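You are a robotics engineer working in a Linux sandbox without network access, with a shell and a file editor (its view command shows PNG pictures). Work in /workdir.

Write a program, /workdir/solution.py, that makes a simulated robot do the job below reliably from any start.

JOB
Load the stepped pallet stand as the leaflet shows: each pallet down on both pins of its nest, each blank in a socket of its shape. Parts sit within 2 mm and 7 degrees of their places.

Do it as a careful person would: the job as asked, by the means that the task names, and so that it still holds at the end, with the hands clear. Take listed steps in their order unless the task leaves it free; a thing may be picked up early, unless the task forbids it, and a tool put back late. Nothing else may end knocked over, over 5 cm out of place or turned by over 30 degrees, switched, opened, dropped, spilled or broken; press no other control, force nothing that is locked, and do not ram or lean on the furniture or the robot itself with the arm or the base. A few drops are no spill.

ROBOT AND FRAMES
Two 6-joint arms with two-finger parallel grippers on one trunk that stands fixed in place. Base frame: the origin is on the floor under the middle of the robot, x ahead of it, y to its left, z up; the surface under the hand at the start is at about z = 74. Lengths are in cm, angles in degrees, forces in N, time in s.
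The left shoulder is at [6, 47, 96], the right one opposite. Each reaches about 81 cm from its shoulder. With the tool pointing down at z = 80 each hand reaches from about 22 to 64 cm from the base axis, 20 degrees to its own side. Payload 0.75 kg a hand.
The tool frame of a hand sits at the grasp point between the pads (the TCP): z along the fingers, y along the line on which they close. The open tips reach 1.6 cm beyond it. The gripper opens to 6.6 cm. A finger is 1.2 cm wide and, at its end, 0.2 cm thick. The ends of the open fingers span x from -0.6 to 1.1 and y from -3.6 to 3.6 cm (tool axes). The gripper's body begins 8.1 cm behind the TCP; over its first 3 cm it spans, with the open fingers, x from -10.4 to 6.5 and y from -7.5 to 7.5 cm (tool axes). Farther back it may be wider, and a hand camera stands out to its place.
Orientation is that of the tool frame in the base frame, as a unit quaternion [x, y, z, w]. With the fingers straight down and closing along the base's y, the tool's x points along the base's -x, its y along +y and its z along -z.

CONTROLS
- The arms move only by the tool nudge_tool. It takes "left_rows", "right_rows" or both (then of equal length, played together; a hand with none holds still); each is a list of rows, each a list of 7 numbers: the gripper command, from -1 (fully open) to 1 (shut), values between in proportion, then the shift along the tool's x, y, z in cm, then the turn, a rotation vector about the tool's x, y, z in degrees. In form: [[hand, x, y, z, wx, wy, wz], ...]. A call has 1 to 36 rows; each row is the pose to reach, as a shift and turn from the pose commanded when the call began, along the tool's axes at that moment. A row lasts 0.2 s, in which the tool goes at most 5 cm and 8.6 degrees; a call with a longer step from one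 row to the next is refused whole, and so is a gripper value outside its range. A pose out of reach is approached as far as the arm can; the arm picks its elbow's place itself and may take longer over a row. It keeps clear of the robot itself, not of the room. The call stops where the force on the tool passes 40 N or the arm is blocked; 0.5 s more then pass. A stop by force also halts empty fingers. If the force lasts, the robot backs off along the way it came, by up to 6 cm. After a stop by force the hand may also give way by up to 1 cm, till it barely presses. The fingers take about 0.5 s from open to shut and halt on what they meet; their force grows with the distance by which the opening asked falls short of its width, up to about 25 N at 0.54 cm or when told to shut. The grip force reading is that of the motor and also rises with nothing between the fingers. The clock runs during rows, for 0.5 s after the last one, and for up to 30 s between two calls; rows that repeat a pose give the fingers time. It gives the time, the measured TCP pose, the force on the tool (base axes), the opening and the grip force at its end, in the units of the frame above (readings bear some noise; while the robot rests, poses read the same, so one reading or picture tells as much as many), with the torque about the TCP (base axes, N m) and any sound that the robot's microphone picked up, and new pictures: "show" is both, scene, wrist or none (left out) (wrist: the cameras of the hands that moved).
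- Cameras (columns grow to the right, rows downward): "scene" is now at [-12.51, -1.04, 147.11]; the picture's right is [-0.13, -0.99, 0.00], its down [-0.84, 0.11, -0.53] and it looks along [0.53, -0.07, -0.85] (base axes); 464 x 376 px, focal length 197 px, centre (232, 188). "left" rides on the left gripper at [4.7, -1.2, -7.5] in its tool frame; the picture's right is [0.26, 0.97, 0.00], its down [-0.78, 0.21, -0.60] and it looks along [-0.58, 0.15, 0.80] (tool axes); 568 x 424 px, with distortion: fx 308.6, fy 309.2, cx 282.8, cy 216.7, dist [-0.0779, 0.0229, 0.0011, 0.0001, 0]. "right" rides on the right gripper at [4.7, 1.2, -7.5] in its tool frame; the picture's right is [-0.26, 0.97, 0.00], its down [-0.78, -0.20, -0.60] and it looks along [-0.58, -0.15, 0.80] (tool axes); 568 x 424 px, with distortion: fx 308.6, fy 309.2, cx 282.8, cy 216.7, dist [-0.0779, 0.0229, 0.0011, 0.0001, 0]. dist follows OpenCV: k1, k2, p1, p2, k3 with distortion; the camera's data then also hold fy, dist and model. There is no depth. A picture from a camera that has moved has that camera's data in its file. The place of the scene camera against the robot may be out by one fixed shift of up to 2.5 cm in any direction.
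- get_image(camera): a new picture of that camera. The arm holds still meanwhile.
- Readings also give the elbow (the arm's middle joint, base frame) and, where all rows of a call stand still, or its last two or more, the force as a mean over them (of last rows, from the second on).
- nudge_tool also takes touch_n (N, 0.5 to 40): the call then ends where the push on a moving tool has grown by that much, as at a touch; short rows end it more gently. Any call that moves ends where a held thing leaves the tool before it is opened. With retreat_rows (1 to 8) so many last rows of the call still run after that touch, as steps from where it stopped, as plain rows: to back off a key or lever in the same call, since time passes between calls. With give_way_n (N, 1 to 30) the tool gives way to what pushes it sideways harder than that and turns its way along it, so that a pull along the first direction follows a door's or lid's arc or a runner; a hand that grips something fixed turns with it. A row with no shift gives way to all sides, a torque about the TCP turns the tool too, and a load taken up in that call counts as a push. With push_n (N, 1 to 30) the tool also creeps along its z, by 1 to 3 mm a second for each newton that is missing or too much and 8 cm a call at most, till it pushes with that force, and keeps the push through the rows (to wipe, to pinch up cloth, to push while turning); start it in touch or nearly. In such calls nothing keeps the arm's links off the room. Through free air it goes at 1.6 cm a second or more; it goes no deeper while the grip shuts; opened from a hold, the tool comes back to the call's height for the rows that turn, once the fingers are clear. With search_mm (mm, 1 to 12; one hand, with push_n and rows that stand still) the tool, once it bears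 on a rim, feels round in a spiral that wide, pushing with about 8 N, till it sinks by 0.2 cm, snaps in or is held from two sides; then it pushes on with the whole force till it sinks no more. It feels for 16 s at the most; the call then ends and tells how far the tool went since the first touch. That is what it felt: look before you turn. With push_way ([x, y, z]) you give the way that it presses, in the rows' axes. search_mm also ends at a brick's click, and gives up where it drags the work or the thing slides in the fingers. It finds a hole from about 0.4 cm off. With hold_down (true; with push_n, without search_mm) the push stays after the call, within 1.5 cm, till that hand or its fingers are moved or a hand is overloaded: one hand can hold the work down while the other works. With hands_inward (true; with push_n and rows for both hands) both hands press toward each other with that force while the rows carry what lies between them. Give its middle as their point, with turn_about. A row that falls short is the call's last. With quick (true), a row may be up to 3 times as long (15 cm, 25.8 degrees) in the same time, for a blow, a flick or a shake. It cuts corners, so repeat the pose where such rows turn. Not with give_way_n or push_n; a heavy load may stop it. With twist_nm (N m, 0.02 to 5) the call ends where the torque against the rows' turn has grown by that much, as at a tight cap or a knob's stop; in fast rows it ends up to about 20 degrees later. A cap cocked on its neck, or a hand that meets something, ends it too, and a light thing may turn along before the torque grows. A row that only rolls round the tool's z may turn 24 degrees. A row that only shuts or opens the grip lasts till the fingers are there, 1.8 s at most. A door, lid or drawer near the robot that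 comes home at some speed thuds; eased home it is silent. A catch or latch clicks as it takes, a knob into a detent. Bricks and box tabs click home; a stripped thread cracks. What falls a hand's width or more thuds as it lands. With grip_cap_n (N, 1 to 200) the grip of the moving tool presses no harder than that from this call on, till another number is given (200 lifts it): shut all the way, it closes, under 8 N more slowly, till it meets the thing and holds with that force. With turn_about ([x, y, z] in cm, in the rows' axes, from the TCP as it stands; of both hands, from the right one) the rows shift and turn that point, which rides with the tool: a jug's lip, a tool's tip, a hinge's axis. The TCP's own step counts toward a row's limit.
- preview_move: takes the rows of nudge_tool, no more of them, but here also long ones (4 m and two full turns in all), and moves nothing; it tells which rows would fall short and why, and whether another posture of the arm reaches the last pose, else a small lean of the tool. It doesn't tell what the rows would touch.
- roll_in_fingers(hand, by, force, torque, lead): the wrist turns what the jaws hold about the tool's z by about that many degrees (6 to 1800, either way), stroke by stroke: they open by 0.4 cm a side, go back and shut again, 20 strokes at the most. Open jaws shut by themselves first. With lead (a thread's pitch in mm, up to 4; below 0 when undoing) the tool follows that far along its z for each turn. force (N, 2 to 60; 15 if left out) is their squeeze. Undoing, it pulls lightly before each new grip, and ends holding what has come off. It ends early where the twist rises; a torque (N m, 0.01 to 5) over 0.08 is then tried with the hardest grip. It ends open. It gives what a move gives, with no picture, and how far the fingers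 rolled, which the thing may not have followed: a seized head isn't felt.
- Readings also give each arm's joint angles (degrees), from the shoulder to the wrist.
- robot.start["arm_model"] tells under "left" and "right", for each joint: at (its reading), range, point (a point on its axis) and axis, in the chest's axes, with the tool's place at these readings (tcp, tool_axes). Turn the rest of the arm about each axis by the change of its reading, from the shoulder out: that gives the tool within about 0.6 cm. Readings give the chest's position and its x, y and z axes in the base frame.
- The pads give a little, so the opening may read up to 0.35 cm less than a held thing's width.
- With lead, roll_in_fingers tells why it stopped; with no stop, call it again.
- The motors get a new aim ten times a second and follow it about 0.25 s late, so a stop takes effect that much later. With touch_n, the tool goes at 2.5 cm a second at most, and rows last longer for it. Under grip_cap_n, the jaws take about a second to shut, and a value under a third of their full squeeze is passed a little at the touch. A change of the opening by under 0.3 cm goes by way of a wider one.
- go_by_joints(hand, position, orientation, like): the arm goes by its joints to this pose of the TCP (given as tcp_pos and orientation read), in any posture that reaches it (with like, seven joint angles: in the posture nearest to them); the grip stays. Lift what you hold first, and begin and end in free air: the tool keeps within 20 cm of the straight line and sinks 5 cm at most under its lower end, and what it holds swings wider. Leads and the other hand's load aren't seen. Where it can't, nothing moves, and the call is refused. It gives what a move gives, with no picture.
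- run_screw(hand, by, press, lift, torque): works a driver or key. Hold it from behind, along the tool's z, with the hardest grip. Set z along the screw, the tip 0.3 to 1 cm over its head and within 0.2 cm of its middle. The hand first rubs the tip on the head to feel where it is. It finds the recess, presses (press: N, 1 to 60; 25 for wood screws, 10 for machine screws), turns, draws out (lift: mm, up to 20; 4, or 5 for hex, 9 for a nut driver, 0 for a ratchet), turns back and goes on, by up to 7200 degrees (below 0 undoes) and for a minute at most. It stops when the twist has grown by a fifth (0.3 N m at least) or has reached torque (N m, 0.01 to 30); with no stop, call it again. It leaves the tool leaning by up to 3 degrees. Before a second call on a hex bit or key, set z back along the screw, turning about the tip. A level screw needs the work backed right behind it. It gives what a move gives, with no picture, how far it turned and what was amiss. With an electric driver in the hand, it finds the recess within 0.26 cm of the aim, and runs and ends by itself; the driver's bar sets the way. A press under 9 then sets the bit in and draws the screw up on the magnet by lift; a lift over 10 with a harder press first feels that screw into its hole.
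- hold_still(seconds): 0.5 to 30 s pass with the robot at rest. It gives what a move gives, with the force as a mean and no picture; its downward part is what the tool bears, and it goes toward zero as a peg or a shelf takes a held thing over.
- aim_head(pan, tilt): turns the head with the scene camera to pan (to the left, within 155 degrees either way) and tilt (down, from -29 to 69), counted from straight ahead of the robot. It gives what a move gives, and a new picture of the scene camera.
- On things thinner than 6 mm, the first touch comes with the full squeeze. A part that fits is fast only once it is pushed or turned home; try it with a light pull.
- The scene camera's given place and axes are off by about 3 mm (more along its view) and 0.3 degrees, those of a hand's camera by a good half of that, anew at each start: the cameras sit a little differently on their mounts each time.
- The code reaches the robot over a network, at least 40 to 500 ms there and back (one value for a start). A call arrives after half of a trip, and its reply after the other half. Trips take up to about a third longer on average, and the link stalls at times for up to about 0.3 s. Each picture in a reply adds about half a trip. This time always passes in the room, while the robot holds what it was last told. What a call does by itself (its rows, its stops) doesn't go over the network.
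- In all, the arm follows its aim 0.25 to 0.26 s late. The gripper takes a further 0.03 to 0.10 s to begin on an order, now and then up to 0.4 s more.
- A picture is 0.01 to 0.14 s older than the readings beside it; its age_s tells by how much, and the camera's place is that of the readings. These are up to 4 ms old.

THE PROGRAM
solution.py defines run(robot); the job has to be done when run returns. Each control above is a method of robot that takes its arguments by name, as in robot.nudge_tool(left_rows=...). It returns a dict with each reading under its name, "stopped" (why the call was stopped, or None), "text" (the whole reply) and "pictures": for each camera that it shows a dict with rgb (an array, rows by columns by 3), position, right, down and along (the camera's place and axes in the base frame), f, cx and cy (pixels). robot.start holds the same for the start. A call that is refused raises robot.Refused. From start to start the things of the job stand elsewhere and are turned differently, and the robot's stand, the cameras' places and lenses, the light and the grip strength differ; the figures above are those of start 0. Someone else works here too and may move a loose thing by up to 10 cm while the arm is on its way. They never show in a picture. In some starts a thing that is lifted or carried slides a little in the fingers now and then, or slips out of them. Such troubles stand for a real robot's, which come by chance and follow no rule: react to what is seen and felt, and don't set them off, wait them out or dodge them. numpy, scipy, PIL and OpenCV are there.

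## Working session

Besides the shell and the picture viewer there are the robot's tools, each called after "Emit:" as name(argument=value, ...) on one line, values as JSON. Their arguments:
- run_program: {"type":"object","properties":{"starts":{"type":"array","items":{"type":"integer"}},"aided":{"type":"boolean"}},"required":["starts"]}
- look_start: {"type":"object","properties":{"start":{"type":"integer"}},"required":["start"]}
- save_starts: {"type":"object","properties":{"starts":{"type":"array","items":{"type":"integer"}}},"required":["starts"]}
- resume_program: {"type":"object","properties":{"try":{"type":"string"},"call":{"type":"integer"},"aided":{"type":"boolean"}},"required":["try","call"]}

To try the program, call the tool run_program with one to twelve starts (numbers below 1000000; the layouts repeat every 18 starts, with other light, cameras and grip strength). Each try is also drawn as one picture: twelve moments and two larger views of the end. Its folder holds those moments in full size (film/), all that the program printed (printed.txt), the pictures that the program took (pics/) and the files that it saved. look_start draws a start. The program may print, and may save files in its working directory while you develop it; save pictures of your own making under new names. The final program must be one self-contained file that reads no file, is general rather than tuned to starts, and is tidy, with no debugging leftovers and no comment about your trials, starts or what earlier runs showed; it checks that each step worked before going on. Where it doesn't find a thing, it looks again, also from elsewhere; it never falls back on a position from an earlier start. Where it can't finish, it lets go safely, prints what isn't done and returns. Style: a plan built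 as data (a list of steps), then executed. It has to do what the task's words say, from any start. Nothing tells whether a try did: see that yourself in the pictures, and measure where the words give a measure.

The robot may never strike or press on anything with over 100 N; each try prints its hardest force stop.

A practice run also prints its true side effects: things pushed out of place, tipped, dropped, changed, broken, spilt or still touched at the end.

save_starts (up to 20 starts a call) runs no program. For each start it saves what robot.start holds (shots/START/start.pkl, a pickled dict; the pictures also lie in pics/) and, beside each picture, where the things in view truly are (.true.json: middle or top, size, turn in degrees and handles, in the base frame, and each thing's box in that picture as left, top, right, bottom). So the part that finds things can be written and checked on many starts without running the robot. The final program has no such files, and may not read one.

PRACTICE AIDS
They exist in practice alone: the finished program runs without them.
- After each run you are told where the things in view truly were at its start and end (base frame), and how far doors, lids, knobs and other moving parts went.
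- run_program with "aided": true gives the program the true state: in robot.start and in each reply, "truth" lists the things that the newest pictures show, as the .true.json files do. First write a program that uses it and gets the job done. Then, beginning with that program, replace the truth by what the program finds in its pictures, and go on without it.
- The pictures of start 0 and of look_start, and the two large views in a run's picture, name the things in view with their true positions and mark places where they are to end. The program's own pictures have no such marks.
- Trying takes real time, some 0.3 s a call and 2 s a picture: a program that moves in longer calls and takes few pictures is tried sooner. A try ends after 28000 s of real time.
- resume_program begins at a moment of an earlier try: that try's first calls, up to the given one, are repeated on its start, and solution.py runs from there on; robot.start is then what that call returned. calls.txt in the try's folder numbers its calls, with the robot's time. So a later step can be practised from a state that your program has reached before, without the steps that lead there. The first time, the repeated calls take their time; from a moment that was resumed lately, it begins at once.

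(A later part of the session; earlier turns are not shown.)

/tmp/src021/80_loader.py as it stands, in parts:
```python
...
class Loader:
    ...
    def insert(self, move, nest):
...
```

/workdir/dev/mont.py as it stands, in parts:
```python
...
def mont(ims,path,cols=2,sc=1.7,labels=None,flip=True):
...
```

View /workdir/runs/022_start1014/film.png

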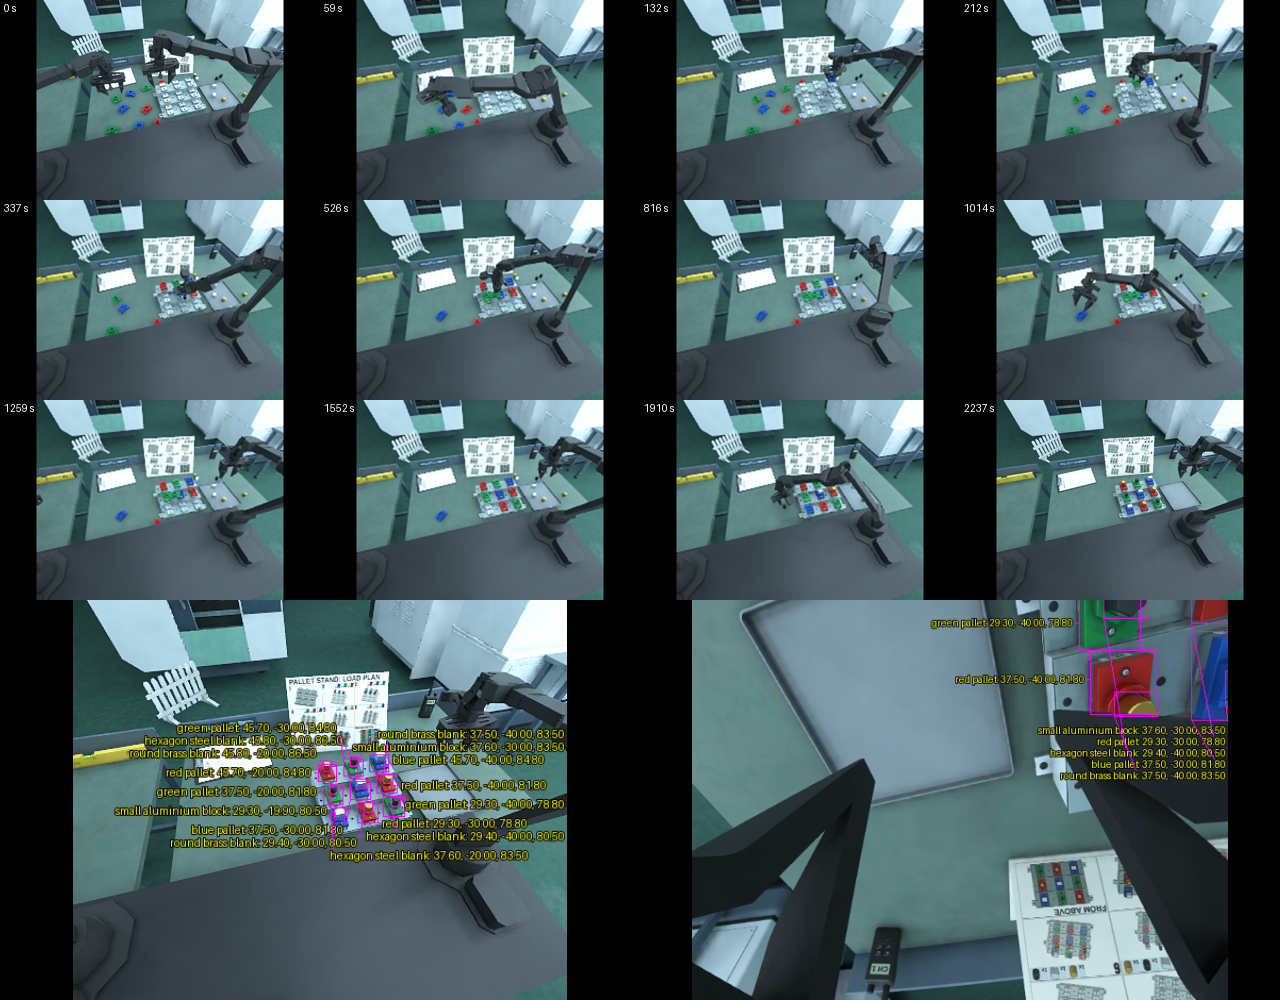

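View /tmp/m.png

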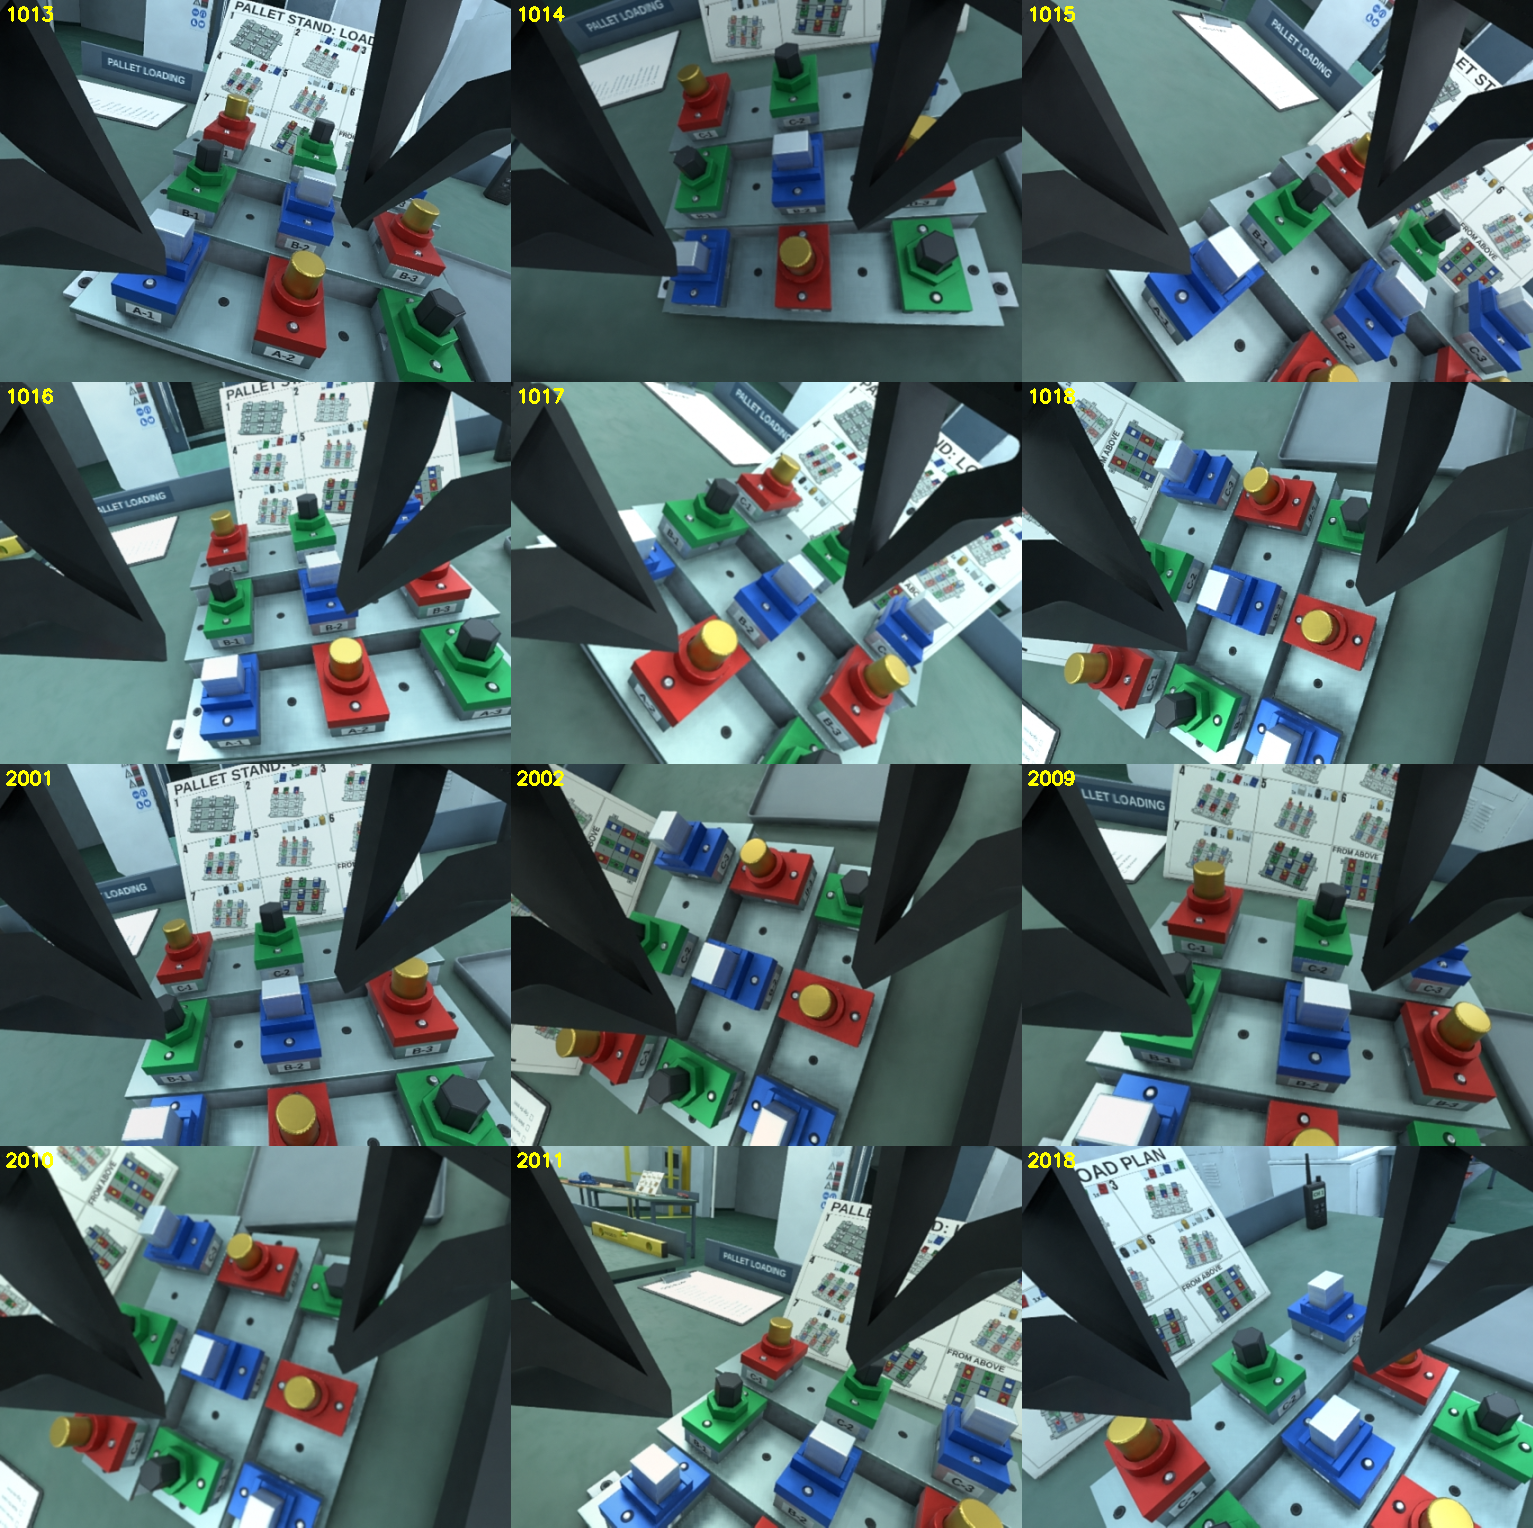

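```bash
cd /workdir && cat src/50_parts.py src/55_world.py
```

```text
# ------------------------------------------------------------------ finding the parts

Find = namedtuple("Find", "pose merit seen")
GREYS = ("steel", "aluminium")
SOCKET_PLAY = (0.06, 0.06, 0.06, 1, 1, 1)
CHART_CELL = 0.5
CHART = np.stack(np.meshgrid(np.arange(14, 92, CHART_CELL), np.arange(-118, 90, CHART_CELL), indexing="ij"), axis=-1)


def attitudes(kind, tilts, step):
    """Turns of a part about the upright, from each of some tilts, without those that look alike."""
    chosen = []
    for tilt, yaw in itertools.product(tilts, np.arange(0, 360, step)):
        frame = pose(turn=yaw * Z) @ tilt
        alike = np.einsum("aij,bij->ab", frame @ kind.twins, np.reshape(chosen, (-1, 4, 4)))
        if alike.max(initial=0) < 2 + 2 * np.cos(np.radians(0.7 * step)) and not (
                kind.is_round and yaw and abs(frame[2, 2]) > 0.99):
            chosen.append(frame)
    return chosen


ANY_TILT = [pose(turn=tilt * X) @ pose(turn=spin * Z) for tilt in range(0, 181, 30)
            for spin in np.linspace(0, 180, 1 + round(5 * np.sin(np.radians(tilt))), endpoint=False)]
ATTITUDES = {name: [attitudes(kind, kind.rests[:1], 12), attitudes(kind, kind.rests[1:], 15),
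                    attitudes(kind, ANY_TILT, 30)] for name, kind in KINDS.items()}


def lodgings(kind):
    """How a blank may lean on two rims of its socket, counted from its seat."""
    frames, bottom = [], -BLANK_HEIGHT / 2 * Z
    for way, tilt in itertools.product((X, Y, -X, -Y), range(15, 66, 5)):
        half, angle = (kind.corners @ way).max() + 0.04, np.radians(2 * tilt)
        low_edge = bottom + half * np.cos(angle) * way + max(SOCKET_DEPTH - 0.08 - half * np.sin(angle), -0.05) * Z
        frames.append(pose(low_edge, tilt * np.cross(Z, way)) @ pose(-bottom - half * way))
    return np.array(frames)


def edge_marks(pixels, normals):
    """Edge points as vectors that are close where both their places and their bearings are."""
    doubled = np.square(normals @ (1, 1j))
    return np.c_[pixels, 5 * doubled.real, 5 * doubled.imag]


class Glance:
    """One picture, searched for parts.

    stand is the shape of the stand with its load, and its pose; support is what a part may lie on.
    """

    def __init__(self, view, camera, stand, support):
        self.view, self.camera, self.support = view, camera, support
        self.back = inverse(camera)
        shape, frame = stand[0], self.back @ stand[1]
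        self.others = [(shape, frame)]
        self.stand_edges = KDTree(edge_marks(*view.outline(shape, frame)[1:]))
        self.open = view.free & ~widened(view.covered(carry(frame, corners) for corners in shape.corners), 3)
        self.masks = colour_masks(view)
        self.painted = np.any([self.masks[colour] for colour in BLANK_FOR], axis=0)
        self.plain = view.free & ~widened(self.painted | self.masks["brass"], 2)
        self.shade = self.shade_of(self.plain & self.open) + self.shade_of(self.plain & ~self.open)

    def shade_of(self, area):
        """How much brighter each pixel of an area is than those of it that lie around."""
        grey = blurred(self.view.rgb.mean(axis=2), 1)
        neutral = np.indices(grey[::4, ::4].shape).sum(axis=0) % 2 * 255
        width = np.clip(int(1.8 * self.view.focal[0] / (self.camera[2, 3] - self.support.bench)), 12, 40)
        usual = cv2.medianBlur(np.where(area[::4, ::4], grey[::4, ::4], neutral).astype(np.uint8), 2 * width + 1)
        return np.where(area, np.log((grey + 4) / (cv2.resize(usual, tuple(self.view.size)) + 4.0)), 0)

    def discount(self, name, place):
        """Leaves a seated pallet out of the search; what is light grey in its place stands out the more."""
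        patch = self.patch(name, place)
        self.masks[name] &= ~widened(patch, 4)
        self.shade[patch & self.plain & (self.shade > -0.4)] = 0.45

    def from_above(self, height):
        """The pixels of the chart's cells at some height over the bench, and which are seen well."""
        cells = np.dstack([CHART, np.full(CHART.shape[:2], self.support.bench + height)])
        seen = carry(self.back, cells)
        pixels = self.view.pixels(seen).astype(np.float32)
        steep = self.camera[2, 3] - cells[..., 2] > 0.5 * norm(seen)
        return pixels, steep & (norm(seen) < 56) & (seen[..., 2] > 4) & self.view.shows(pixels)

    def seeds(self, strayed):
        """Kinds and pixels where the colours hint at a part; on the stand only for kinds that have strayed."""
        pixels, seen = self.from_above(2)
        hints = dict(self.masks, steel=np.clip(-self.shade / 0.7, 0, 1.3), aluminium=np.clip(self.shade / 0.4, 0, 1))
        for name, hint in hints.items():
            hint = hint * (self.open | (name in strayed or name not in GREYS))
            flat = cv2.remap(hint.astype(np.float32), pixels, None, cv2.INTER_LINEAR) * seen
            strength = blurred(flat, 1.7) - blurred(flat, 5) if KINDS[name].is_blank else blurred(flat, 3.5)
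            for cell in np.argwhere((strength > 0.25) & (strength >= cv2.dilate(strength, disc(5)))):
                yield name, pixels[tuple(cell)]

    def patch(self, name, place):
        return self.view.covered(carry(self.back @ place, corners) for corners in KINDS[name].shape.corners)

    def in_view(self, name, place):
        """The share of a part that the picture would show."""
        kind = KINDS[name]
        points = carry(self.back @ place, kind.shape.points[::4])
        seen = (points[:, 2] > 3) & self.view.shows(self.view.pixels(points))
        for shape, frame in self.others:
            seen[seen] = ~shape.hides(carry(inverse(frame), points[seen]), inverse(frame)[:3, 3], -0.15)
        return seen.mean()

    def clarity(self, point):
        """How well the picture shows a place: 1 from half a metre straight above."""
        link = self.camera[:3, 3] - point
        return 50 / norm(link) * np.sqrt(max(unit(link)[2], 0))

    def judge(self, name, fit):
        """Adds to a fit's edges how well the colours fill its outline, and no more than that."""
        kind, place = KINDS[name], self.camera @ fit.pose
        whole = inner = self.patch(name, place)
        if name == "aluminium":
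            inner = self.view.covered([carry(fit.pose, kind.corners[np.argsort(kind.corners @ place[2, :3])[4:]])])
        scale = self.view.focal[0] / max(fit.pose[2, 3], 8)
        before_stand = 2 * self.open[whole].sum() < self.view.free[whole].sum()
        known = self.open if name in GREYS and not before_stand else self.view.free
        inner, ring = inner & known, widened(whole, 2 + 0.5 * scale) & ~widened(whole, 1 + 0.15 * scale) & known
        if inner.sum() < 20 or ring.sum() < 20:
            return Find(place, 0.0, 0.0)
        inside, outside = self.tell_apart(name, inner, ring)
        around = np.argwhere(ring) - np.argwhere(whole).mean(axis=0)
        spill = 2 * max(np.mean(outside & (around @ way > 0)) for way in polygon(1, 8))
        _, pixels, normals = self.view.outline(kind.shape, fit.pose)
        merit = fit.share + inside.mean() - spill - self.stray(pixels, inner, scale)
        if name == "aluminium" and before_stand:  # the treads have its colour, so their edges prove nothing
            borrowed = self.stand_edges.query(edge_marks(pixels, normals))[0] < 1 + 0.17 * scale
            merit -= max(borrowed.sum() / (len(borrowed) + 1) - 0.15, 0)
        if name == "steel":  # it has the colour of shadows, so its edges count for more
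            merit += (fit.share - 0.6 + spill) / 2
        self.terms = getattr(self, 'terms', []) + [(merit, fit.share, inside.mean(), spill, fit.share + inside.mean() - spill - merit)]  # DEV
        return Find(place, merit, self.in_view(name, place))

    def tell_apart(self, name, inner, ring):
        """Which pixels within an outline, and which around it, look like the part."""
        if name not in GREYS:
            glare = (self.shade[inner] > 0.3) & (name == "brass") & (self.masks[name][inner].mean() > 0.15)
            return self.masks[name][inner] | glare, self.masks[name][ring]
        brighter = np.mean(self.shade[inner]) - np.median(self.shade[ring])
        plausible = brighter > 0.15 if name == "aluminium" else self.shade[inner].mean() < -0.05
        inside, outside = self.view.tone[inner], self.view.tone[ring]
        swatches = [np.array([band.mean(axis=0) for band in np.array_split(tones[tones.sum(axis=1).argsort()], 3)])
                    for tones in (inside, outside)]
        own, other = (norm(np.vstack([inside, outside])[:, None] - swatch).min(axis=1) for swatch in swatches)
        return np.split((own + 2 < other) & plausible, [len(inside)])

    def stray(self, outline, inner, scale):
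        """How much of the edges inside a part's outline its model does not account for."""
        columns, rows = np.rint(outline).astype(int).T
        drawn = np.zeros(inner.shape, bool)
        drawn[rows, columns] = True
        strength = sum(np.square(slope[inner]).sum(axis=1) for slope in self.view.slopes)
        strength = np.square(strength / (strength + 25))
        return strength[~widened(drawn, 1.5 + 0.13 * scale)[inner]].sum() / (strength.sum() + 1)

    def resting(self, kind, frame, pixel):
        """The pose, turned like frame, in which a part seen at a pixel lies on its support."""
        ray = self.camera[:3, 3] + np.arange(5, 80, 0.05)[:, None] * (self.view.rays(pixel) @ self.camera[:3, :3].T)
        offset = frame[:3, :3] @ kind.middle
        middle = ray[(ray[:, 2] - offset[2] - kind.depth(frame) < self.support.under(ray)).argmax()]
        return moved(frame, middle - offset - frame[:3, 3])

    def refine(self, name, place, flat):
        """Fits a part from a guess: as lying flat on its support, or else as it may."""
        frame = self.back @ place
        first = np.clip(0.45 * self.view.focal[0] / max(frame[2, 3], 5), 4, 10)
        slack = (0.6, 0.6, 0.25, 0.5, 0.5, 15) if flat else (0.6, 0.6, 0.6, 15, 15, 15)
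        fit = self.view.fit(KINDS[name].shape, frame, slack, (first, 3, 2), self.others, axes=place[:3, :3])
        return self.judge(name, fit)

    def follow(self, name, place, span=1.2):
        """Finds a part again near where it was."""
        kind = KINDS[name]
        matches = self.view.search(kind.shape, [self.back @ place], span, self.others)
        if not matches:
            return Find(place, 0.0, 0.0)
        flat, rest = is_flat(kind, place), self.support.under(place[:3, 3]) + kind.depth(place)
        height = rest if flat and abs(rest - place[2, 3]) < 0.8 else place[2, 3]
        spot = on_level(self.view, self.camera, self.view.pixels(matches[0][:3, 3]), height)[0]
        return self.refine(name, moved(levelled(kind, place) if flat else place, spot - place[:3, 3]), flat)

    def lodged(self, kind, seat, others):
        """The best fit of a blank that is stuck at a slant in the mouth of a socket."""
        guesses = self.view.search(kind.shape, self.back @ seat @ lodgings(kind), 0, others)[:6]
        fits = [self.view.match(kind, guess, SOCKET_PLAY, others) for guess in guesses]
        return max(fits, key=lambda fit: fit.share, default=Fit(self.back @ seat, 0.0, 0, None))

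    def in_socket(self, name, seat):
        """The best pose for a blank in a socket, unless that is seen to be empty."""
        kind, frame = KINDS[name], self.back @ seat
        mouth = self.view.pixels(carry(frame, at_height(polygon(0.6, 8), SOCKET_DEPTH - BLANK_HEIGHT / 2)))
        if not self.view.shows(mouth).all() or self.painted[self.view.index(mouth)].mean() > 0.6:
            return Find(seat, 0.0, 0.0)
        fit = max(self.view.match(kind, frame, SOCKET_PLAY, self.others), self.lodged(kind, seat, self.others),
                  key=lambda fit: fit.share)
        return Find(self.camera @ fit.pose, 2.2 * fit.share - 0.1, min(fit.count / 70, 1))

    def pinpoint(self, name, place, others=None):
        """Fits the outline of a part that is close by and about where it is thought to be."""
        slack = (0.4, 0.4, 0.12, 0.3, 0.3, 8) if is_flat(KINDS[name], place) else (0.4, 0.4, 0.4, 6, 6, 6)
        fit = self.view.fit(KINDS[name].contour, self.back @ place, slack, (6, 3, 2), others or self.others,
                            axes=place[:3, :3])
        return fit._replace(pose=self.camera @ fit.pose)

    def identify(self, name, pixel):
        """The best pose for a part near a pixel: upright, else on a side, else leaning."""
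        kind, best = KINDS[name], Find(None, 0.0, 0.0)
        least_seen, least_merit = (0.85, name in GREYS) if self.open[self.view.index(pixel)] else (0.5, 0.4)
        for stage, frames in enumerate(ATTITUDES[name]):
            guesses = [self.back @ self.resting(kind, frame, pixel) for frame in frames]
            for match in self.view.search(kind.shape, guesses, 0.5 + 0.4 * kind.radius, self.others)[:2 + 2 * stage]:
                place = self.resting(kind, self.camera @ match, self.view.pixels(carry(match, kind.middle)))
                find = self.refine(name, place, stage < 2)
                find = find._replace(merit=find.merit - (0, 0.08, 0.3)[stage])
                best = max(best, find, key=lambda find: find.merit)
            hopeless = stage > 0 and (best.seen < least_seen or best.merit < least_merit)
            if best.merit > (1.65, 1.35, 0)[stage] or hopeless:
                break
        return best


def levelled(kind, place):
    """The pose turned about its origin onto the nearest side on which the part lies flat."""
    ups = np.array([rest @ twin for rest in kind.rests for twin in kind.twins])[:, 2, :3]
    if kind.is_round:
        ups = np.array([Z, -Z, unit(place[2, :3] * (1, 1, 0))])
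    up = place[:3, :3] @ ups[(ups @ place[2, :3]).argmax()]
    return moved(place, turn=unit(np.cross(up, Z)) * np.degrees(np.arccos(min(up[2], 1))))


def is_flat(kind, place):
    return norm(gap(place, levelled(kind, place))[1]) < 7
# ------------------------------------------------------------------ what is where

class Part:
    """A pallet or a blank.  nest is set once it is seated; proof grows with each good sight of it."""

    def __init__(self, name, place):
        self.name, self.kind, self.pose = name, KINDS[name], place
        self.nest, self.proof, self.clarity = None, 0.0, 0.0

    @property
    def middle(self):
        return carry(self.pose, self.kind.middle)


class World:
    """All that the pictures have shown of the bench."""

    CREDIBLE, SURE = 0.95, 0.3

    def __init__(self, calibration):
        self.calibration = calibration
        self.parts, self.board, self.tray = [], None, None
        self.grain = np.zeros(CHART.shape[:2], complex)
        self.looks = np.zeros(CHART.shape[:2])
        self.bare = np.zeros(CHART.shape[:2], bool)
        self.trodden = np.zeros(CHART.shape[:2], bool)  # where parts have stood
        self.mishaps = []  # poses of a hand at which something went wrong
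        self.strayed = set()  # the kinds of which a part has got lost

    @property
    def stand(self):
        return self.calibration.stand

    @property
    def bench(self):
        return self.stand[2, 3]

    def loose(self, name=None):
        return [part for part in self.parts if part.nest is None and name in (None, part.name)]

    def sure(self, name=None):
        return [part for part in self.loose(name) if part.proof >= self.SURE]

    def in_nests(self, blanks):
        return [part for part in self.parts if part.nest and part.kind.is_blank == blanks]

    def missing(self):
        """The kinds of which not all parts are known for sure."""
        return {name for name in KINDS
                if sum(part.name == name and part.proof >= self.SURE for part in self.parts) < len(NESTS) // 3}

    def seat(self, kind, nest):
        """Where a part belongs, in the stand's frame."""
        return nest_pose(*nest) @ pose((PLATE + BLANK_HEIGHT / 2) * kind.is_blank * Z)

    def place_of(self, part):
        return part.pose if part.nest is None else self.stand @ self.seat(part.kind, part.nest)

    def on_stand(self, part):
        return STAND.distance(carry(inverse(self.stand), [part.middle]) * (1, 1, 0) + Z)[0] < 0

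    def failures(self, point):
        return sum(norm(mishap[:3, 3] - point) < 3 for mishap in self.mishaps)

    def seated(self, name, nest):
        return next((part for part in self.parts if (part.name, part.nest) == (name, nest)), None)

    def loaded_stand(self, without=None):
        """The shape of the stand with all that is seated on it."""
        shape = Shape().join(STAND, np.zeros(3))
        for part in self.parts:
            if part.nest and part is not without:
                shape.join(part.kind.shape, self.seat(part.kind, part.nest)[:3, 3])
        return shape

    def floors(self):
        solids = [carry(self.stand, corners) for corners in STAND.corners if np.ptp(corners[:, 0]) > 1]
        solids += [carry(self.place_of(part), corners) for part in self.in_nests(blanks=False)
                   for corners in (part.kind.shape.corners[0], np.vstack(part.kind.shape.corners[1:]))]
        if self.tray is not None:
            solids.append(carry(self.tray, at_height(oblong(*TRAY_HALF), TRAY_FLOOR)))
        return solids

    def relief(self, without=(), layers=0):
        """The heights of things; with layers, as if every nest held a pallet (1) and a blank as well (2)."""
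        if not any(self.calibration.sights.values()):
            return Relief(self.bench + 16, [])
        things = [(STAND, self.stand), (TRAY, self.tray)]
        things += [(part.kind.shape, self.place_of(part)) for part in self.parts
                   if part not in without and part.proof > 0.15]
        solids = [carry(place, corners) for shape, place in things if place is not None for corners in shape.corners]
        loads = (at_height(oblong(4.3, 3), PALLET_HEIGHT + 0.6), at_height(oblong(2, 2.2), PLATE + BLANK_HEIGHT + 0.6))
        solids += [carry(self.stand @ nest_pose(*nest), load) for nest in NESTS for load in loads[:layers]]
        if self.board is None:
            solids += [carry(self.stand, box((19 + z / 2, 55), (-35, 35), (z,))) for z in range(2, 30, 2)]
        else:
            solids += [carry(self.board @ BOARD_FACE, box((0, BOARD_WIDTH), (y, y + 1), (0,))) for y in range(31)]
        return Relief(self.bench, [PLATFORM] + self.floors() + solids)

    def glance(self, view, camera):
        hidden = [PLATFORM] + ([] if self.board is None else [carry(self.board, BOARD.corners[0])])
        view.free = view.free & ~widened(view.covered(carry(inverse(camera), corners) for corners in hidden), 3)
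        glance = Glance(view, camera, (self.loaded_stand(), self.stand), Relief(self.bench, self.floors()))
        for part in self.in_nests(blanks=False):
            glance.discount(part.name, self.place_of(part))
        return glance

    def update(self, glance):
        """Checks the known parts against a picture and adds those that are new."""
        taken = np.zeros(glance.open.shape, bool)
        for part in self.in_nests(blanks=True):
            taken |= glance.patch(part.name, self.place_of(part))
        missed = []
        for part in sorted(self.loose(), key=lambda part: -part.proof):
            seen = glance.in_view(part.name, part.pose)
            if seen < 0.3 or glance.clarity(part.middle) < 0.7:
                continue
            find = glance.follow(part.name, part.pose)
            patch = glance.patch(part.name, find.pose)
            if find.merit > (1.45 if seen > 0.8 else 0.9) and taken[patch].sum() < 0.5 * patch.sum():
                self.confirm(part, find, glance)
                taken |= patch
            elif seen > 0.8:
                missed.append((part, find))
        seeds = [(part.name, glance.view.pixels(carry(glance.back, part.middle)), find) for part, find in missed]
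        seeds += [(name, pixel, Find(None, 0.0, 0.0)) for name, pixel in glance.seeds(self.strayed)]
        near, finds = widened(taken, 5), []
        for name, pixel, find in seeds:
            if not near[glance.view.index(pixel)]:
                finds.append((name, max(find, glance.identify(name, pixel), key=lambda find: find.merit)))
        for pallet in self.in_nests(blanks=False):
            name = BLANK_FOR[pallet.name]
            if not self.seated(name, pallet.nest):
                finds.append((name, glance.in_socket(name, self.stand @ self.seat(KINDS[name], pallet.nest))))
        missed = [part for part, _ in missed]
        for name, find in sorted(finds, key=lambda entry: -entry[1].merit):
            if find.merit < self.CREDIBLE or find.seen < 0.7:
                continue
            patch = glance.patch(name, find.pose)
            if taken[patch].sum() < 0.3 * patch.sum():
                taken |= patch
                part = self.adopt(name, find.pose)
                self.confirm(part, find, glance)
                missed = [other for other in missed if other is not part]
        for part in missed:
            if not taken[glance.patch(part.name, part.pose)].any():
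                part.proof, part.clarity = min(part.proof, 0.5) - 0.2, 0.0
        for one, rival in itertools.combinations(self.loose(), 2):
            if norm(one.middle - rival.middle) < 1.6 and min(one.proof, rival.proof) > 0:
                one.proof, rival.proof = one.proof - rival.proof, rival.proof - one.proof
        self.parts = [part for part in self.parts if part.proof > 0]
        self.strayed &= self.missing()
        self.chart(glance)

    def adopt(self, name, place):
        """The known part that lies about there, or else a new one."""
        new = Part(name, place)
        for part in self.loose(name):
            if norm(part.middle - new.middle) < part.kind.radius:
                return part
        self.parts.append(new)
        return new

    def confirm(self, part, find, glance):
        clarity = glance.clarity(part.middle) * find.seen ** 2 * (find.merit - 0.8)
        if clarity > 0.8 * part.clarity:
            part.pose, part.clarity = part.kind.nearest_twin(find.pose, part.pose), clarity
        part.proof += max(find.merit - 1.15, 0.02 * find.merit) * (find.seen / max(self.failures(part.middle), 1)) ** 2
        if part.proof > self.SURE:
            self.trodden |= norm(CHART - part.middle[:2]) < part.kind.radius + 1.5

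    def chart(self, glance):
        """Notes where the bench shows edges at the height of the tray's rim, and where it is bare."""
        pixels, seen = glance.from_above(TRAY_RIM)
        seen &= cv2.remap(glance.open.astype(np.uint8), pixels, None, cv2.INTER_NEAREST) > 0
        seen = ~widened(~seen, 1)
        grain = grain_of(cv2.remap(blurred(glance.view.tone, 1.2), pixels, None, cv2.INTER_LINEAR), 9)
        self.grain += seen * grain
        self.looks += seen
        shade = cv2.remap(glance.shade.astype(np.float32), pixels, None, cv2.INTER_LINEAR)
        self.bare |= seen & (abs(grain) < 0.3) & (abs(shade) < 0.2)

    def find_tray(self):
        grain = (self.grain / np.maximum(self.looks, 1)).astype(np.complex64)
        blanks = np.median([part.middle[:2] for part in self.parts if part.kind.is_blank] + [self.stand[:2, 3]], axis=0)
        half, matches = int(norm(TRAY_HALF) / CHART_CELL) + 2, []
        for yaw in np.arange(-90, 90, 1.5):
            turned = pose(turn=yaw * Z)
            cells = np.rint(carry(turned, TRAY.points)[:, :2] / CHART_CELL).astype(int) + half
            ways = carry(turned, TRAY.ways)
            rim = np.zeros((2 * half + 1,) * 2, np.complex64)
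            rim[tuple(cells.T)] = np.square(ways[:, 0] - 1j * ways[:, 1]) / len(cells)
            score = sum(cv2.filter2D(np.ascontiguousarray(half_of(grain)), -1, np.ascontiguousarray(half_of(rim)),
                                     borderType=cv2.BORDER_CONSTANT) for half_of in (np.real, np.imag))
            score = blurred(score, 1) * (norm(CHART - blanks) < 30)
            cell = np.unravel_index(score.argmax(), score.shape)
            matches.append((score[cell], pose((*CHART[cell], self.bench)) @ turned))
        score, tray = max(matches, key=lambda match: match[0])
        self.tray_score = score  # DEV
        self.tray = tray if score > 0.3 else None

    def spots(self, part, shoulders, count=8):
        """Free places for a part, among the other parts and within easy reach from some shoulders."""
        free = np.zeros(self.bare.shape, np.uint8)
        cv2.fillConvexPoly(free, cv2.convexHull(np.argwhere(self.trodden)[:, ::-1].astype(np.int32)), 1)
        relief = self.relief(without=[part])
        heights = relief.under(CHART)
        free &= (self.bare | self.trodden) & (heights < self.bench + TRAY_FLOOR + 0.05)
        elbow_room, head_room = (cv2.distanceTransform(mask.astype(np.uint8), cv2.DIST_L2, 5) * CHART_CELL
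                                 for mask in (free, heights < self.bench + 4))
        cost = sum(np.maximum(abs(norm(CHART - shoulder[:2]) - 46), 7) for shoulder in shoulders)
        cost += 0.1 * norm(CHART - part.middle[:2]) - 2 * np.minimum(elbow_room, 8) - np.minimum(head_room, 11)
        cost[elbow_room < part.kind.radius + 0.8] = np.inf
        spots = []
        while len(spots) < count and cost.min() < np.inf:
            cell = np.unravel_index(cost.argmin(), cost.shape)
            spots.append(np.r_[CHART[cell], heights[cell]])
            cost[norm(CHART - CHART[cell]) < 5] = np.inf
        return spots
```

```bash
cd /workdir && cat src/70_scout.py; cat dev/lib.py | head -60; awk '{print $1,$2,$4}' runs/022_start1014/calls.txt | awk '$2>330 && $2<1500' | awk 'NR%12==1' | tr '\n' ';'
```

```text
# ------------------------------------------------------------------ looking around

BENCH_HEIGHT = 74.0
SWINGS = (0, -6, 6, -12, 12, -20, 20, -28, 28, -36, 36)


class Scout:
    """Takes the hands from place to place and keeps the world up to date with what they see."""

    def __init__(self, robot):
        self.robot = robot
        self.calibration = Calibration(BENCH_HEIGHT)
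        self.world = World(self.calibration)
        self.arms = [Arm(robot, side, self.calibration) for side in ("right", "left")]
        self.lookouts = {arm: lookouts(arm, BENCH_HEIGHT) for arm in self.arms}
        self.parked, self.colours = set(), {}

    def go(self, arm, goal):
        load = carry(arm.hold, arm.load.kind.shape.points[::8]) if arm.load else np.zeros((0, 3))
        arm.follow(route(arm, goal, self.world.relief(layers=0 if arm.load else 2), load), 0.7 if arm.load else 1, 2)

    def park(self, arm):
        if arm not in self.parked:
            self.go(arm, pose(arm.linkage.shoulder * (1, 1.15, 1) + (24, 0, 4)) @ FINGERS_DOWN)
            self.parked.add(arm)

    def travel(self, arm, goal):
        """Brings one hand to a pose, with the other out of its way."""
        for other in self.arms:
            if other is not arm:
                self.park(other)
        self.parked.discard(arm)
        self.go(arm, goal)

    def look(self, arm, picture=None):
        """Takes a picture; gives it, less what the hand holds, and the pose of the camera."""
        view = arm.view(picture)
        if arm.load:
            self.check_hold(arm, view)
            frame = inverse(arm.mount) @ arm.hold
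            held = view.covered(carry(frame, corners) for corners in arm.load.kind.shape.corners)
            view.free = view.free & ~widened(held, 4)
        fit = self.sight_stand(arm, view)
        camera = arm.camera if fit is None else self.world.stand @ inverse(fit.pose)
        trace("look", n=self.robot.n, side=arm.side, joints=arm.joints, camera=camera, believed=arm.camera, fit=fit and tuple(fit), mount=arm.mount, opening=arm.opening, load=arm.load and arm.load.name, hold=arm.hold, stand=self.world.stand, values=self.calibration.values, parts=[(p.name, p.pose, p.nest, p.proof) for p in self.world.parts], board=self.world.board, tray=self.world.tray)  # DEV
        log("  look", arm.side, *((fit.share, fit.count, np.r_[gap(arm.tool, camera @ inverse(arm.mount))]) if fit else ()))  # DEV
        return view, camera

    def sight_stand(self, arm, view):
        """Fits the stand to a picture; a good sight of it also improves the calibration."""
        if len(self.calibration.sights[arm.side]) < 3:
            fit = find_stand(view, arm.camera, self.world.bench)
        else:
            back, shape = inverse(arm.camera), self.world.loaded_stand()
            loose = [(part.kind.shape, back @ part.pose) for part in self.world.sure() if self.world.on_stand(part)]
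            fit = view.fit(shape, back @ self.world.stand, [0.3] * 3 + [0.5] * 3, (7, 4, 2), loose)
            if fit.share < 0.55 or fit.count < 150:
                return None
        if fit and fit.count > 900 and not arm.touching and not arm.load:
            self.calibration.add(arm, fit)
        return fit

    def check_hold(self, arm, view):
        """Finds how the part lies in the fingers; the farther it would have slid, the more proof that needs."""
        kind, back, axes = arm.load.kind, inverse(arm.mount), arm.hold[:3, :3]
        others = [(self.world.loaded_stand(), inverse(arm.camera) @ self.world.stand)]

        def settle(guess, anchor=None):
            return view.match(kind, guess, (0.12, 0.05, 0.12, 0.5, 0.5, 0.5), others, anchor=anchor, axes=axes)

        def worth(fit):
            slide = norm(carry(arm.mount @ fit.pose @ inverse(arm.holds[0]), PAD) - PAD)
            area, usual = (view.covered([carry(frame, kind.corners)]).sum()
                           for frame in (fit.pose, back @ arm.holds[0]))
            return 0.3 + (fit.share - 0.3) * min(1.15 * area / (usual + 1), 1) - 0.15 * slide

        fit = kept = settle(back @ arm.hold, back @ arm.holds[-1])
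        log("  hold", fit.share, fit.count, np.r_[gap(arm.holds[0], arm.mount @ fit.pose)], arm.opening)  # DEV
        has_slid = len(arm.holds) > 1
        if has_slid or worth(kept) < (0.75 if kind.is_blank else 0.57):
            starts = [back @ arm.hold]
            for drop in (0, 0.9):
                guesses = [back @ pose(PAD + drop * Z, swing * Y) @ pose(-PAD) @ arm.holds[0] for swing in SWINGS]
                starts += view.search(kind.shape, guesses, 1.0, others)[:3]
            slid = max((settle(view.fit(kind.shape, start, (0.5, 0.06, 0.5, 0.7, 8, 0.7), (10, 5, 3), others,
                                        back @ arm.holds[0], axes).pose) for start in starts), key=worth)
            log("  SLID" if worth(slid) > worth(kept) + (0.02 if has_slid else 0.08) else "  slid?", fit.share, slid.share, fit.count, slid.count, np.r_[gap(arm.holds[0], arm.mount @ slid.pose)])  # DEV
            if worth(slid) > worth(kept) + (0.02 if has_slid else 0.08):
                fit = slid
                arm.holds.append(arm.mount @ slid.pose)
        arm.hold, arm.hold_share = arm.mount @ fit.pose, fit.share

    def glance(self, arm):
        return self.world.glance(*self.look(arm))

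    def clear_lookouts(self, arm):
        return self.lookouts[arm][self.world.relief(layers=2).room(arm, self.lookouts[arm], arm.WIDEST) == 3]

    def find_stand(self):
        for arm in self.arms:
            self.look(arm, self.robot.start["pictures"][arm.side])
        for x, arm, out in itertools.product((32, 44), self.arms, (25, 5, 45)):
            if any(self.calibration.sights.values()):
                return
            self.travel(arm, pose((x, out * np.sign(arm.linkage.shoulder[1]), BENCH_HEIGHT + 31)) @ FINGERS_DOWN)
            self.look(arm)
        raise Trouble("the stand is nowhere to be seen")

    def calibrate(self):
        """Looks at the stand with each hand from a few unlike postures."""
        self.arms.sort(key=lambda arm: norm(arm.linkage.shoulder - self.world.stand[:3, 3]))
        for arm in self.arms[::-1]:
            relief, sights, tried = self.world.relief(), self.calibration.sights[arm.side], [arm.joints]
            tools = self.clear_lookouts(arm)
            merit = np.sqrt(sharpness(arm, tools, carry(self.world.stand, SCREWS + 0.1 * Z), relief)).mean(axis=1)
            while len(sights) < 3:
                if len(tried) > 9:
                    raise Trouble(f"the {arm.side} hand does not see the stand well")
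                novelty = norm((arm.linkage.angles(tools)[:, None] - tried) * (1, 1, 1, 1, 1, 0.4)).min(axis=1)
                score = 10 * merit / merit.max() + np.minimum(novelty, 50) / 15 - 0.7 * effort(arm, tools)
                self.travel(arm, tools[score.argmax()])
                self.look(arm)
                tried.append(arm.joints)

    def read_leaflet(self):
        world, arm = self.world, self.arms[0]
        points = carry(world.stand, [(29 + 0.55 * z, y, z) for z in (2, 7) for y in range(-24, -5, 3)])
        tools = self.clear_lookouts(arm)
        facing = world.stand[:3, :3] @ unit(0.55 * Z - X)
        sharp = np.minimum(sharpness(arm, tools, points, Relief(world.bench, world.floors()), facing), 9)
        weights = np.ones(len(points))
        for _ in range(8):
            best = (sharp @ weights / weights.sum() - 0.3 * effort(arm, tools)).argmax()
            self.travel(arm, tools[best])
            reading = read_leaflet(*self.look(arm), world.bench)
            if reading:
                world.board, self.colours = reading
                return
            weights *= np.where(sharp[best] > 0, 0.3, 1)
            sharp[best] = 0
        raise Trouble("the leaflet cannot be read")

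    def scan(self, points, weights, detail, least, finished=lambda: False, study=None, facing=Z):
        """Looks at weighted points, with detail pixels to the cm, while a picture brings the least weight."""
        relief, outlooks = self.world.relief(), []
        for arm in self.arms:
            tools = self.clear_lookouts(arm)
            outlooks.append((arm, tools, sharpness(arm, tools, points, relief, facing) > detail))
        while not finished():
            choices = []
            for arm, tools, seen in outlooks:
                gains = seen @ weights
                worth = np.where(gains >= least, gains, 0) / (4 + effort(arm, tools) + 3 * (arm in self.parked))
                choices.append((worth.max(), arm, tools[worth.argmax()], seen[worth.argmax()]))
            worth, arm, tool, seen = max(choices, key=lambda choice: choice[0])
            if not worth:
                return
            self.travel(arm, tool)
            if arm.opening < arm.WIDEST - 0.3:
                arm.jaws(arm.WIDEST)
            (study or self.world.update)(self.glance(arm))
            weights = weights * ~seen

    def ground(self):
        """Points just over the bench within the arms' reach, and how near each is to the stand."""
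        cells = CHART[::6, ::6].reshape(-1, 2)
        reach = np.min([norm(cells - arm.linkage.shoulder[:2]) for arm in self.arms], axis=0)
        cells = cells[(reach < 78) & (cells[:, 0] > PLATFORM[:, 0].max())]
        points = np.c_[cells, Relief(self.world.bench, self.world.floors()).under(cells) + 1.5]
        ahead, aside, _ = carry(inverse(self.world.stand), points).T
        return points, np.exp(-(ahead / 28) ** 4 - (aside / 58) ** 6)

    def take_stock(self):
        points, nearness = self.ground()
        self.scan(points, nearness * (points[:, 2] < self.world.bench + 2), 6, 8)
        self.world.find_tray()
        self.search(KINDS)
        log("stock", [p.name[:2] + " %.1f" % p.proof for p in self.world.parts], self.world.tray_score)  # DEV

    def search(self, names, around=None):
        """Looks for missing parts: where one was last seen, at doubtful finds, then everywhere."""
        def found():
            return self.world.missing().isdisjoint(names)

        points, nearness = self.ground()
        for detail in (8, 11):
            if around is not None and not found():
                self.scan(points, np.exp(-0.5 * (norm((points - around)[:, :2]) / detail) ** 2), detail, 2, found)
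            doubtful = [part.middle + Z for part in self.world.loose()
                        if part.name in self.world.missing() and part.proof < World.SURE]
            if doubtful and not found():
                self.scan(np.array(doubtful), np.ones(len(doubtful)), detail + 3, 1, found)
            if not found():
                self.scan(points, nearness + 0.1, detail, 60 / detail, found)
import glob,pickle,sys,os,json
sys.path.insert(0,'/workdir/dev')
from mont import mont,scat
for _f in sorted(glob.glob('/workdir/src/*.py')):
    exec(compile(open(_f).read(),_f,'exec'))
np.set_printoptions(precision=2,suppress=True,linewidth=170)
def overlay(view,items,sc=3,box=None):
    im=cv2.resize(view.rgb,None,fx=sc,fy=sc,interpolation=cv2.INTER_CUBIC)
    for k,(shape,fr) in enumerate(items):
        _,px,n=view.outline(shape,fr,[o for j,o in enumerate(items) if j!=k])
        for p in px: cv2.circle(im,tuple(np.rint(((p+.5)*sc-.5)*16).astype(int)),14,[(255,255,0),(255,0,255),(0,255,255)][k%3],-1,cv2.LINE_AA,4)
    if box is not None:
        x0,y0,x1,y1=[max(0,int(v*sc)) for v in box];im=im[y0:y1,x0:x1]
    return im
def parfit(build,par,obs,iters=4,fixed=()):
    """obs: list of [view,frame]"""
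    names=[k for k in par if k not in fixed]
    for it in range(iters):
        sh=build(**par);pert=[build(**{**par,k:par[k]+1e-4}) for k in names]
        n=len(names);H=np.zeros((n+6*len(obs),)*2);b=np.zeros(len(H))
        for i,o in enumerate(obs):
            v=o[0];f=v.fit(sh,o[1],[2]*3+[10]*3,(4,2) if it==0 else (2,));o[1]=fr=f.pose
            P,px,nr=v.outline(sh,fr);keep=v.kept;off,w=v.crossings(px,nr,3);eye=inverse(fr)[:3,3]
            bl=1.5 if it<iters-3 else 0.7
            be=w*np.exp(-.5*(off/bl)**2);be*=w/(be.sum(1,keepdims=True)+.15)
            J=np.zeros((len(P),len(H)))
            for j,s in enumerate(pert):
                Q=s.edges(eye)[0]
                if len(Q)==len(sh.edges(eye)[0]): J[:,j]=((v.pixels(carry(fr,Q[keep]))-px)*nr).sum(1)*1e4
            for j in range(6):
                d=np.eye(6)[j]*1e-4;J[:,n+6*i+j]=((v.pixels(carry(fr@pose(d[:3],d[3:]),P))-px)*nr).sum(1)*1e4
            H+=J.T@(J*be.sum(1)[:,None]);b+=J.T@(be*off).sum(1)
        H+=np.eye(len(H))*np.r_[np.full(n,30),np.full(len(H)-n,.01)]
        x=np.linalg.solve(H,b)
        for j,k in enumerate(names): par[k]=float(par[k]+x[j])
        for i,o in enumerate(obs): o[1]=o[1]@pose(x[n+6*i:n+6*i+3],x[n+6*i+3:n+6*i+6])
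    sd=np.sqrt(np.diag(np.linalg.inv(H)))*.5
    print(' '.join('%s=%.3f(%.3f)'%(k,par[k],sd[j]) for j,k in enumerate(names)))
    return par
exec(open('/workdir/dev/tracer.py').read())
def load(d):
    out=[];f=open(os.path.join(d,'trace.pkl'),'rb')
    while True:
        try:out.append(pickle.load(f))
        except Exception:return out
def pic(p): return {**p,'rgb':cv2.imdecode(p['rgb'],1)}
NAME={'red p':'red','green':'green','blue ':'blue','round':'brass','hexag':'steel','small':'aluminium'}
def fake_arms(s,cal):
    class Rb: start=pickle.load(open(f'/workdir/shots/{s%18}/start.pkl','rb'))
    return {k:Arm(Rb,k,cal) for k in('left','right')}
165 336.8 nudge_tool;177 352.0 nudge_tool;189 378.7 get_image;201 409.4 nudge_tool;213 427.8 nudge_tool;225 452.6 get_image;237 481.3 nudge_tool;249 511.3 get_image;261 543.6 nudge_tool;273 576.8 nudge_tool;285 614.0 nudge_tool;297 652.3 nudge_tool;309 691.7 get_image;321 720.8 get_image;333 750.8 get_image;345 784.1 nudge_tool;357 816.5 get_image;369 848.3 get_image;381 886.9 get_image;393 917.7 get_image;405 961.6 nudge_tool;417 1007.2 nudge_tool;429 1037.5 nudge_tool;441 1064.1 get_image;453 1094.5 nudge_tool;465 1127.7 nudge_tool;477 1166.5 nudge_tool;489 1202.7 nudge_tool;501 1242.9 get_image;513 1286.1 nudge_tool;525 1324.4 nudge_tool;537 1354.7 nudge_tool;549 1391.4 nudge_tool;561 1427.2 nudge_tool;573 1455.3 get_image;585 1489.3 nudge_tool;
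```

```bash
cd /workdir && ls runs/022_start1014/pics | head -8; cat dev/mont.py; cat > /tmp/mm.py <<'E'
import sys;sys.path.insert(0,'/workdir/dev')
import glob,os,cv2,numpy as np
from mont import mont
d,a,b,st=sys.argv[1],int(sys.argv[2]),int(sys.argv[3]),int(sys.argv[4])
calls=[l.split() for l in open(f'runs/{d}/calls.txt')]
ims=[int(c[0]) for c in calls if c[-1]=='get_image']
fs=sorted(glob.glob(f'runs/{d}/pics/*.png'),key=lambda f:int(os.path.basename(f).split('_')[0]))
fs=fs[len(fs)-len(ims):]
sel=[(n,f) for n,f in zip(ims,fs) if a<=n<=b][::st]
print(len(fs),len(ims),len(sel))
mont([np.ascontiguousarray(cv2.imread(f)[...,::-1]) for n,f in sel],'/tmp/m.png',int(sys.argv[5]),float(sys.argv[6]),[f'{n} '+os.path.basename(f)[:-4] for n,f in sel])
E
python3 /tmp/mm.py 022_start1014 225 272 1 5 0.55
```

```text
000_left.json
000_left.png
000_right.json
000_right.png
000_scene.json
000_scene.png
004_left.json
004_left.png
import cv2,numpy as np
def mont(ims,path,cols=2,sc=1.7,labels=None,flip=True):
    out=[]
    for k,im in enumerate(ims):
        im=im[:,:,::-1]
        if flip: im=im[::-1,::-1]
        im=cv2.resize(np.ascontiguousarray(im),None,fx=sc,fy=sc,interpolation=cv2.INTER_CUBIC if sc>=1 else cv2.INTER_AREA)
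        if labels is not None: cv2.putText(im,str(labels[k]),(5,20),0,0.6,(0,255,255),2)
        out.append(im)
    H=max(o.shape[0] for o in out);W=max(o.shape[1] for o in out)
    out=[cv2.copyMakeBorder(o,0,H-o.shape[0],0,W-o.shape[1],cv2.BORDER_CONSTANT) for o in out]
    while len(out)%cols: out.append(out[0]*0)
    cv2.imwrite(path,np.vstack([np.hstack(out[j:j+cols]) for j in range(0,len(out),cols)]))
def scat(x,y,c=None,title='',W=270,H=240):
    im=np.full((H,W,3),255,np.uint8);x=np.asarray(x,float);y=np.asarray(y,float);c=np.zeros(len(x)) if c is None else np.asarray(c,float)
    x0,x1,y0,y1=x.min(),x.max(),y.min(),y.max();f=lambda a,b:(int(10+(a-x0)/(x1-x0+1e-9)*(W-20)),int(H-22-(b-y0)/(y1-y0+1e-9)*(H-40)))
    cv2.line(im,f(x0,0),f(x1,0),(190,)*3);cv2.line(im,f(0,y0),f(0,y1),(190,)*3);cv2.rectangle(im,(0,0),(W-1,H-1),0)
    col=cv2.applyColorMap(((c-c.min())/(np.ptp(c)+1e-9)*255).astype(np.uint8),cv2.COLORMAP_JET)[:,0,::-1]
    for a,b,k in zip(x,y,col): cv2.circle(im,f(a,b),2,k.tolist(),-1)
    cv2.putText(im,'x %.2f..%.2f y %.2f..%.2f'%(x0,x1,y0,y1),(4,H-5),0,.42,0);cv2.putText(im,title,(4,13),0,.42,0);return im
409 409 17
```

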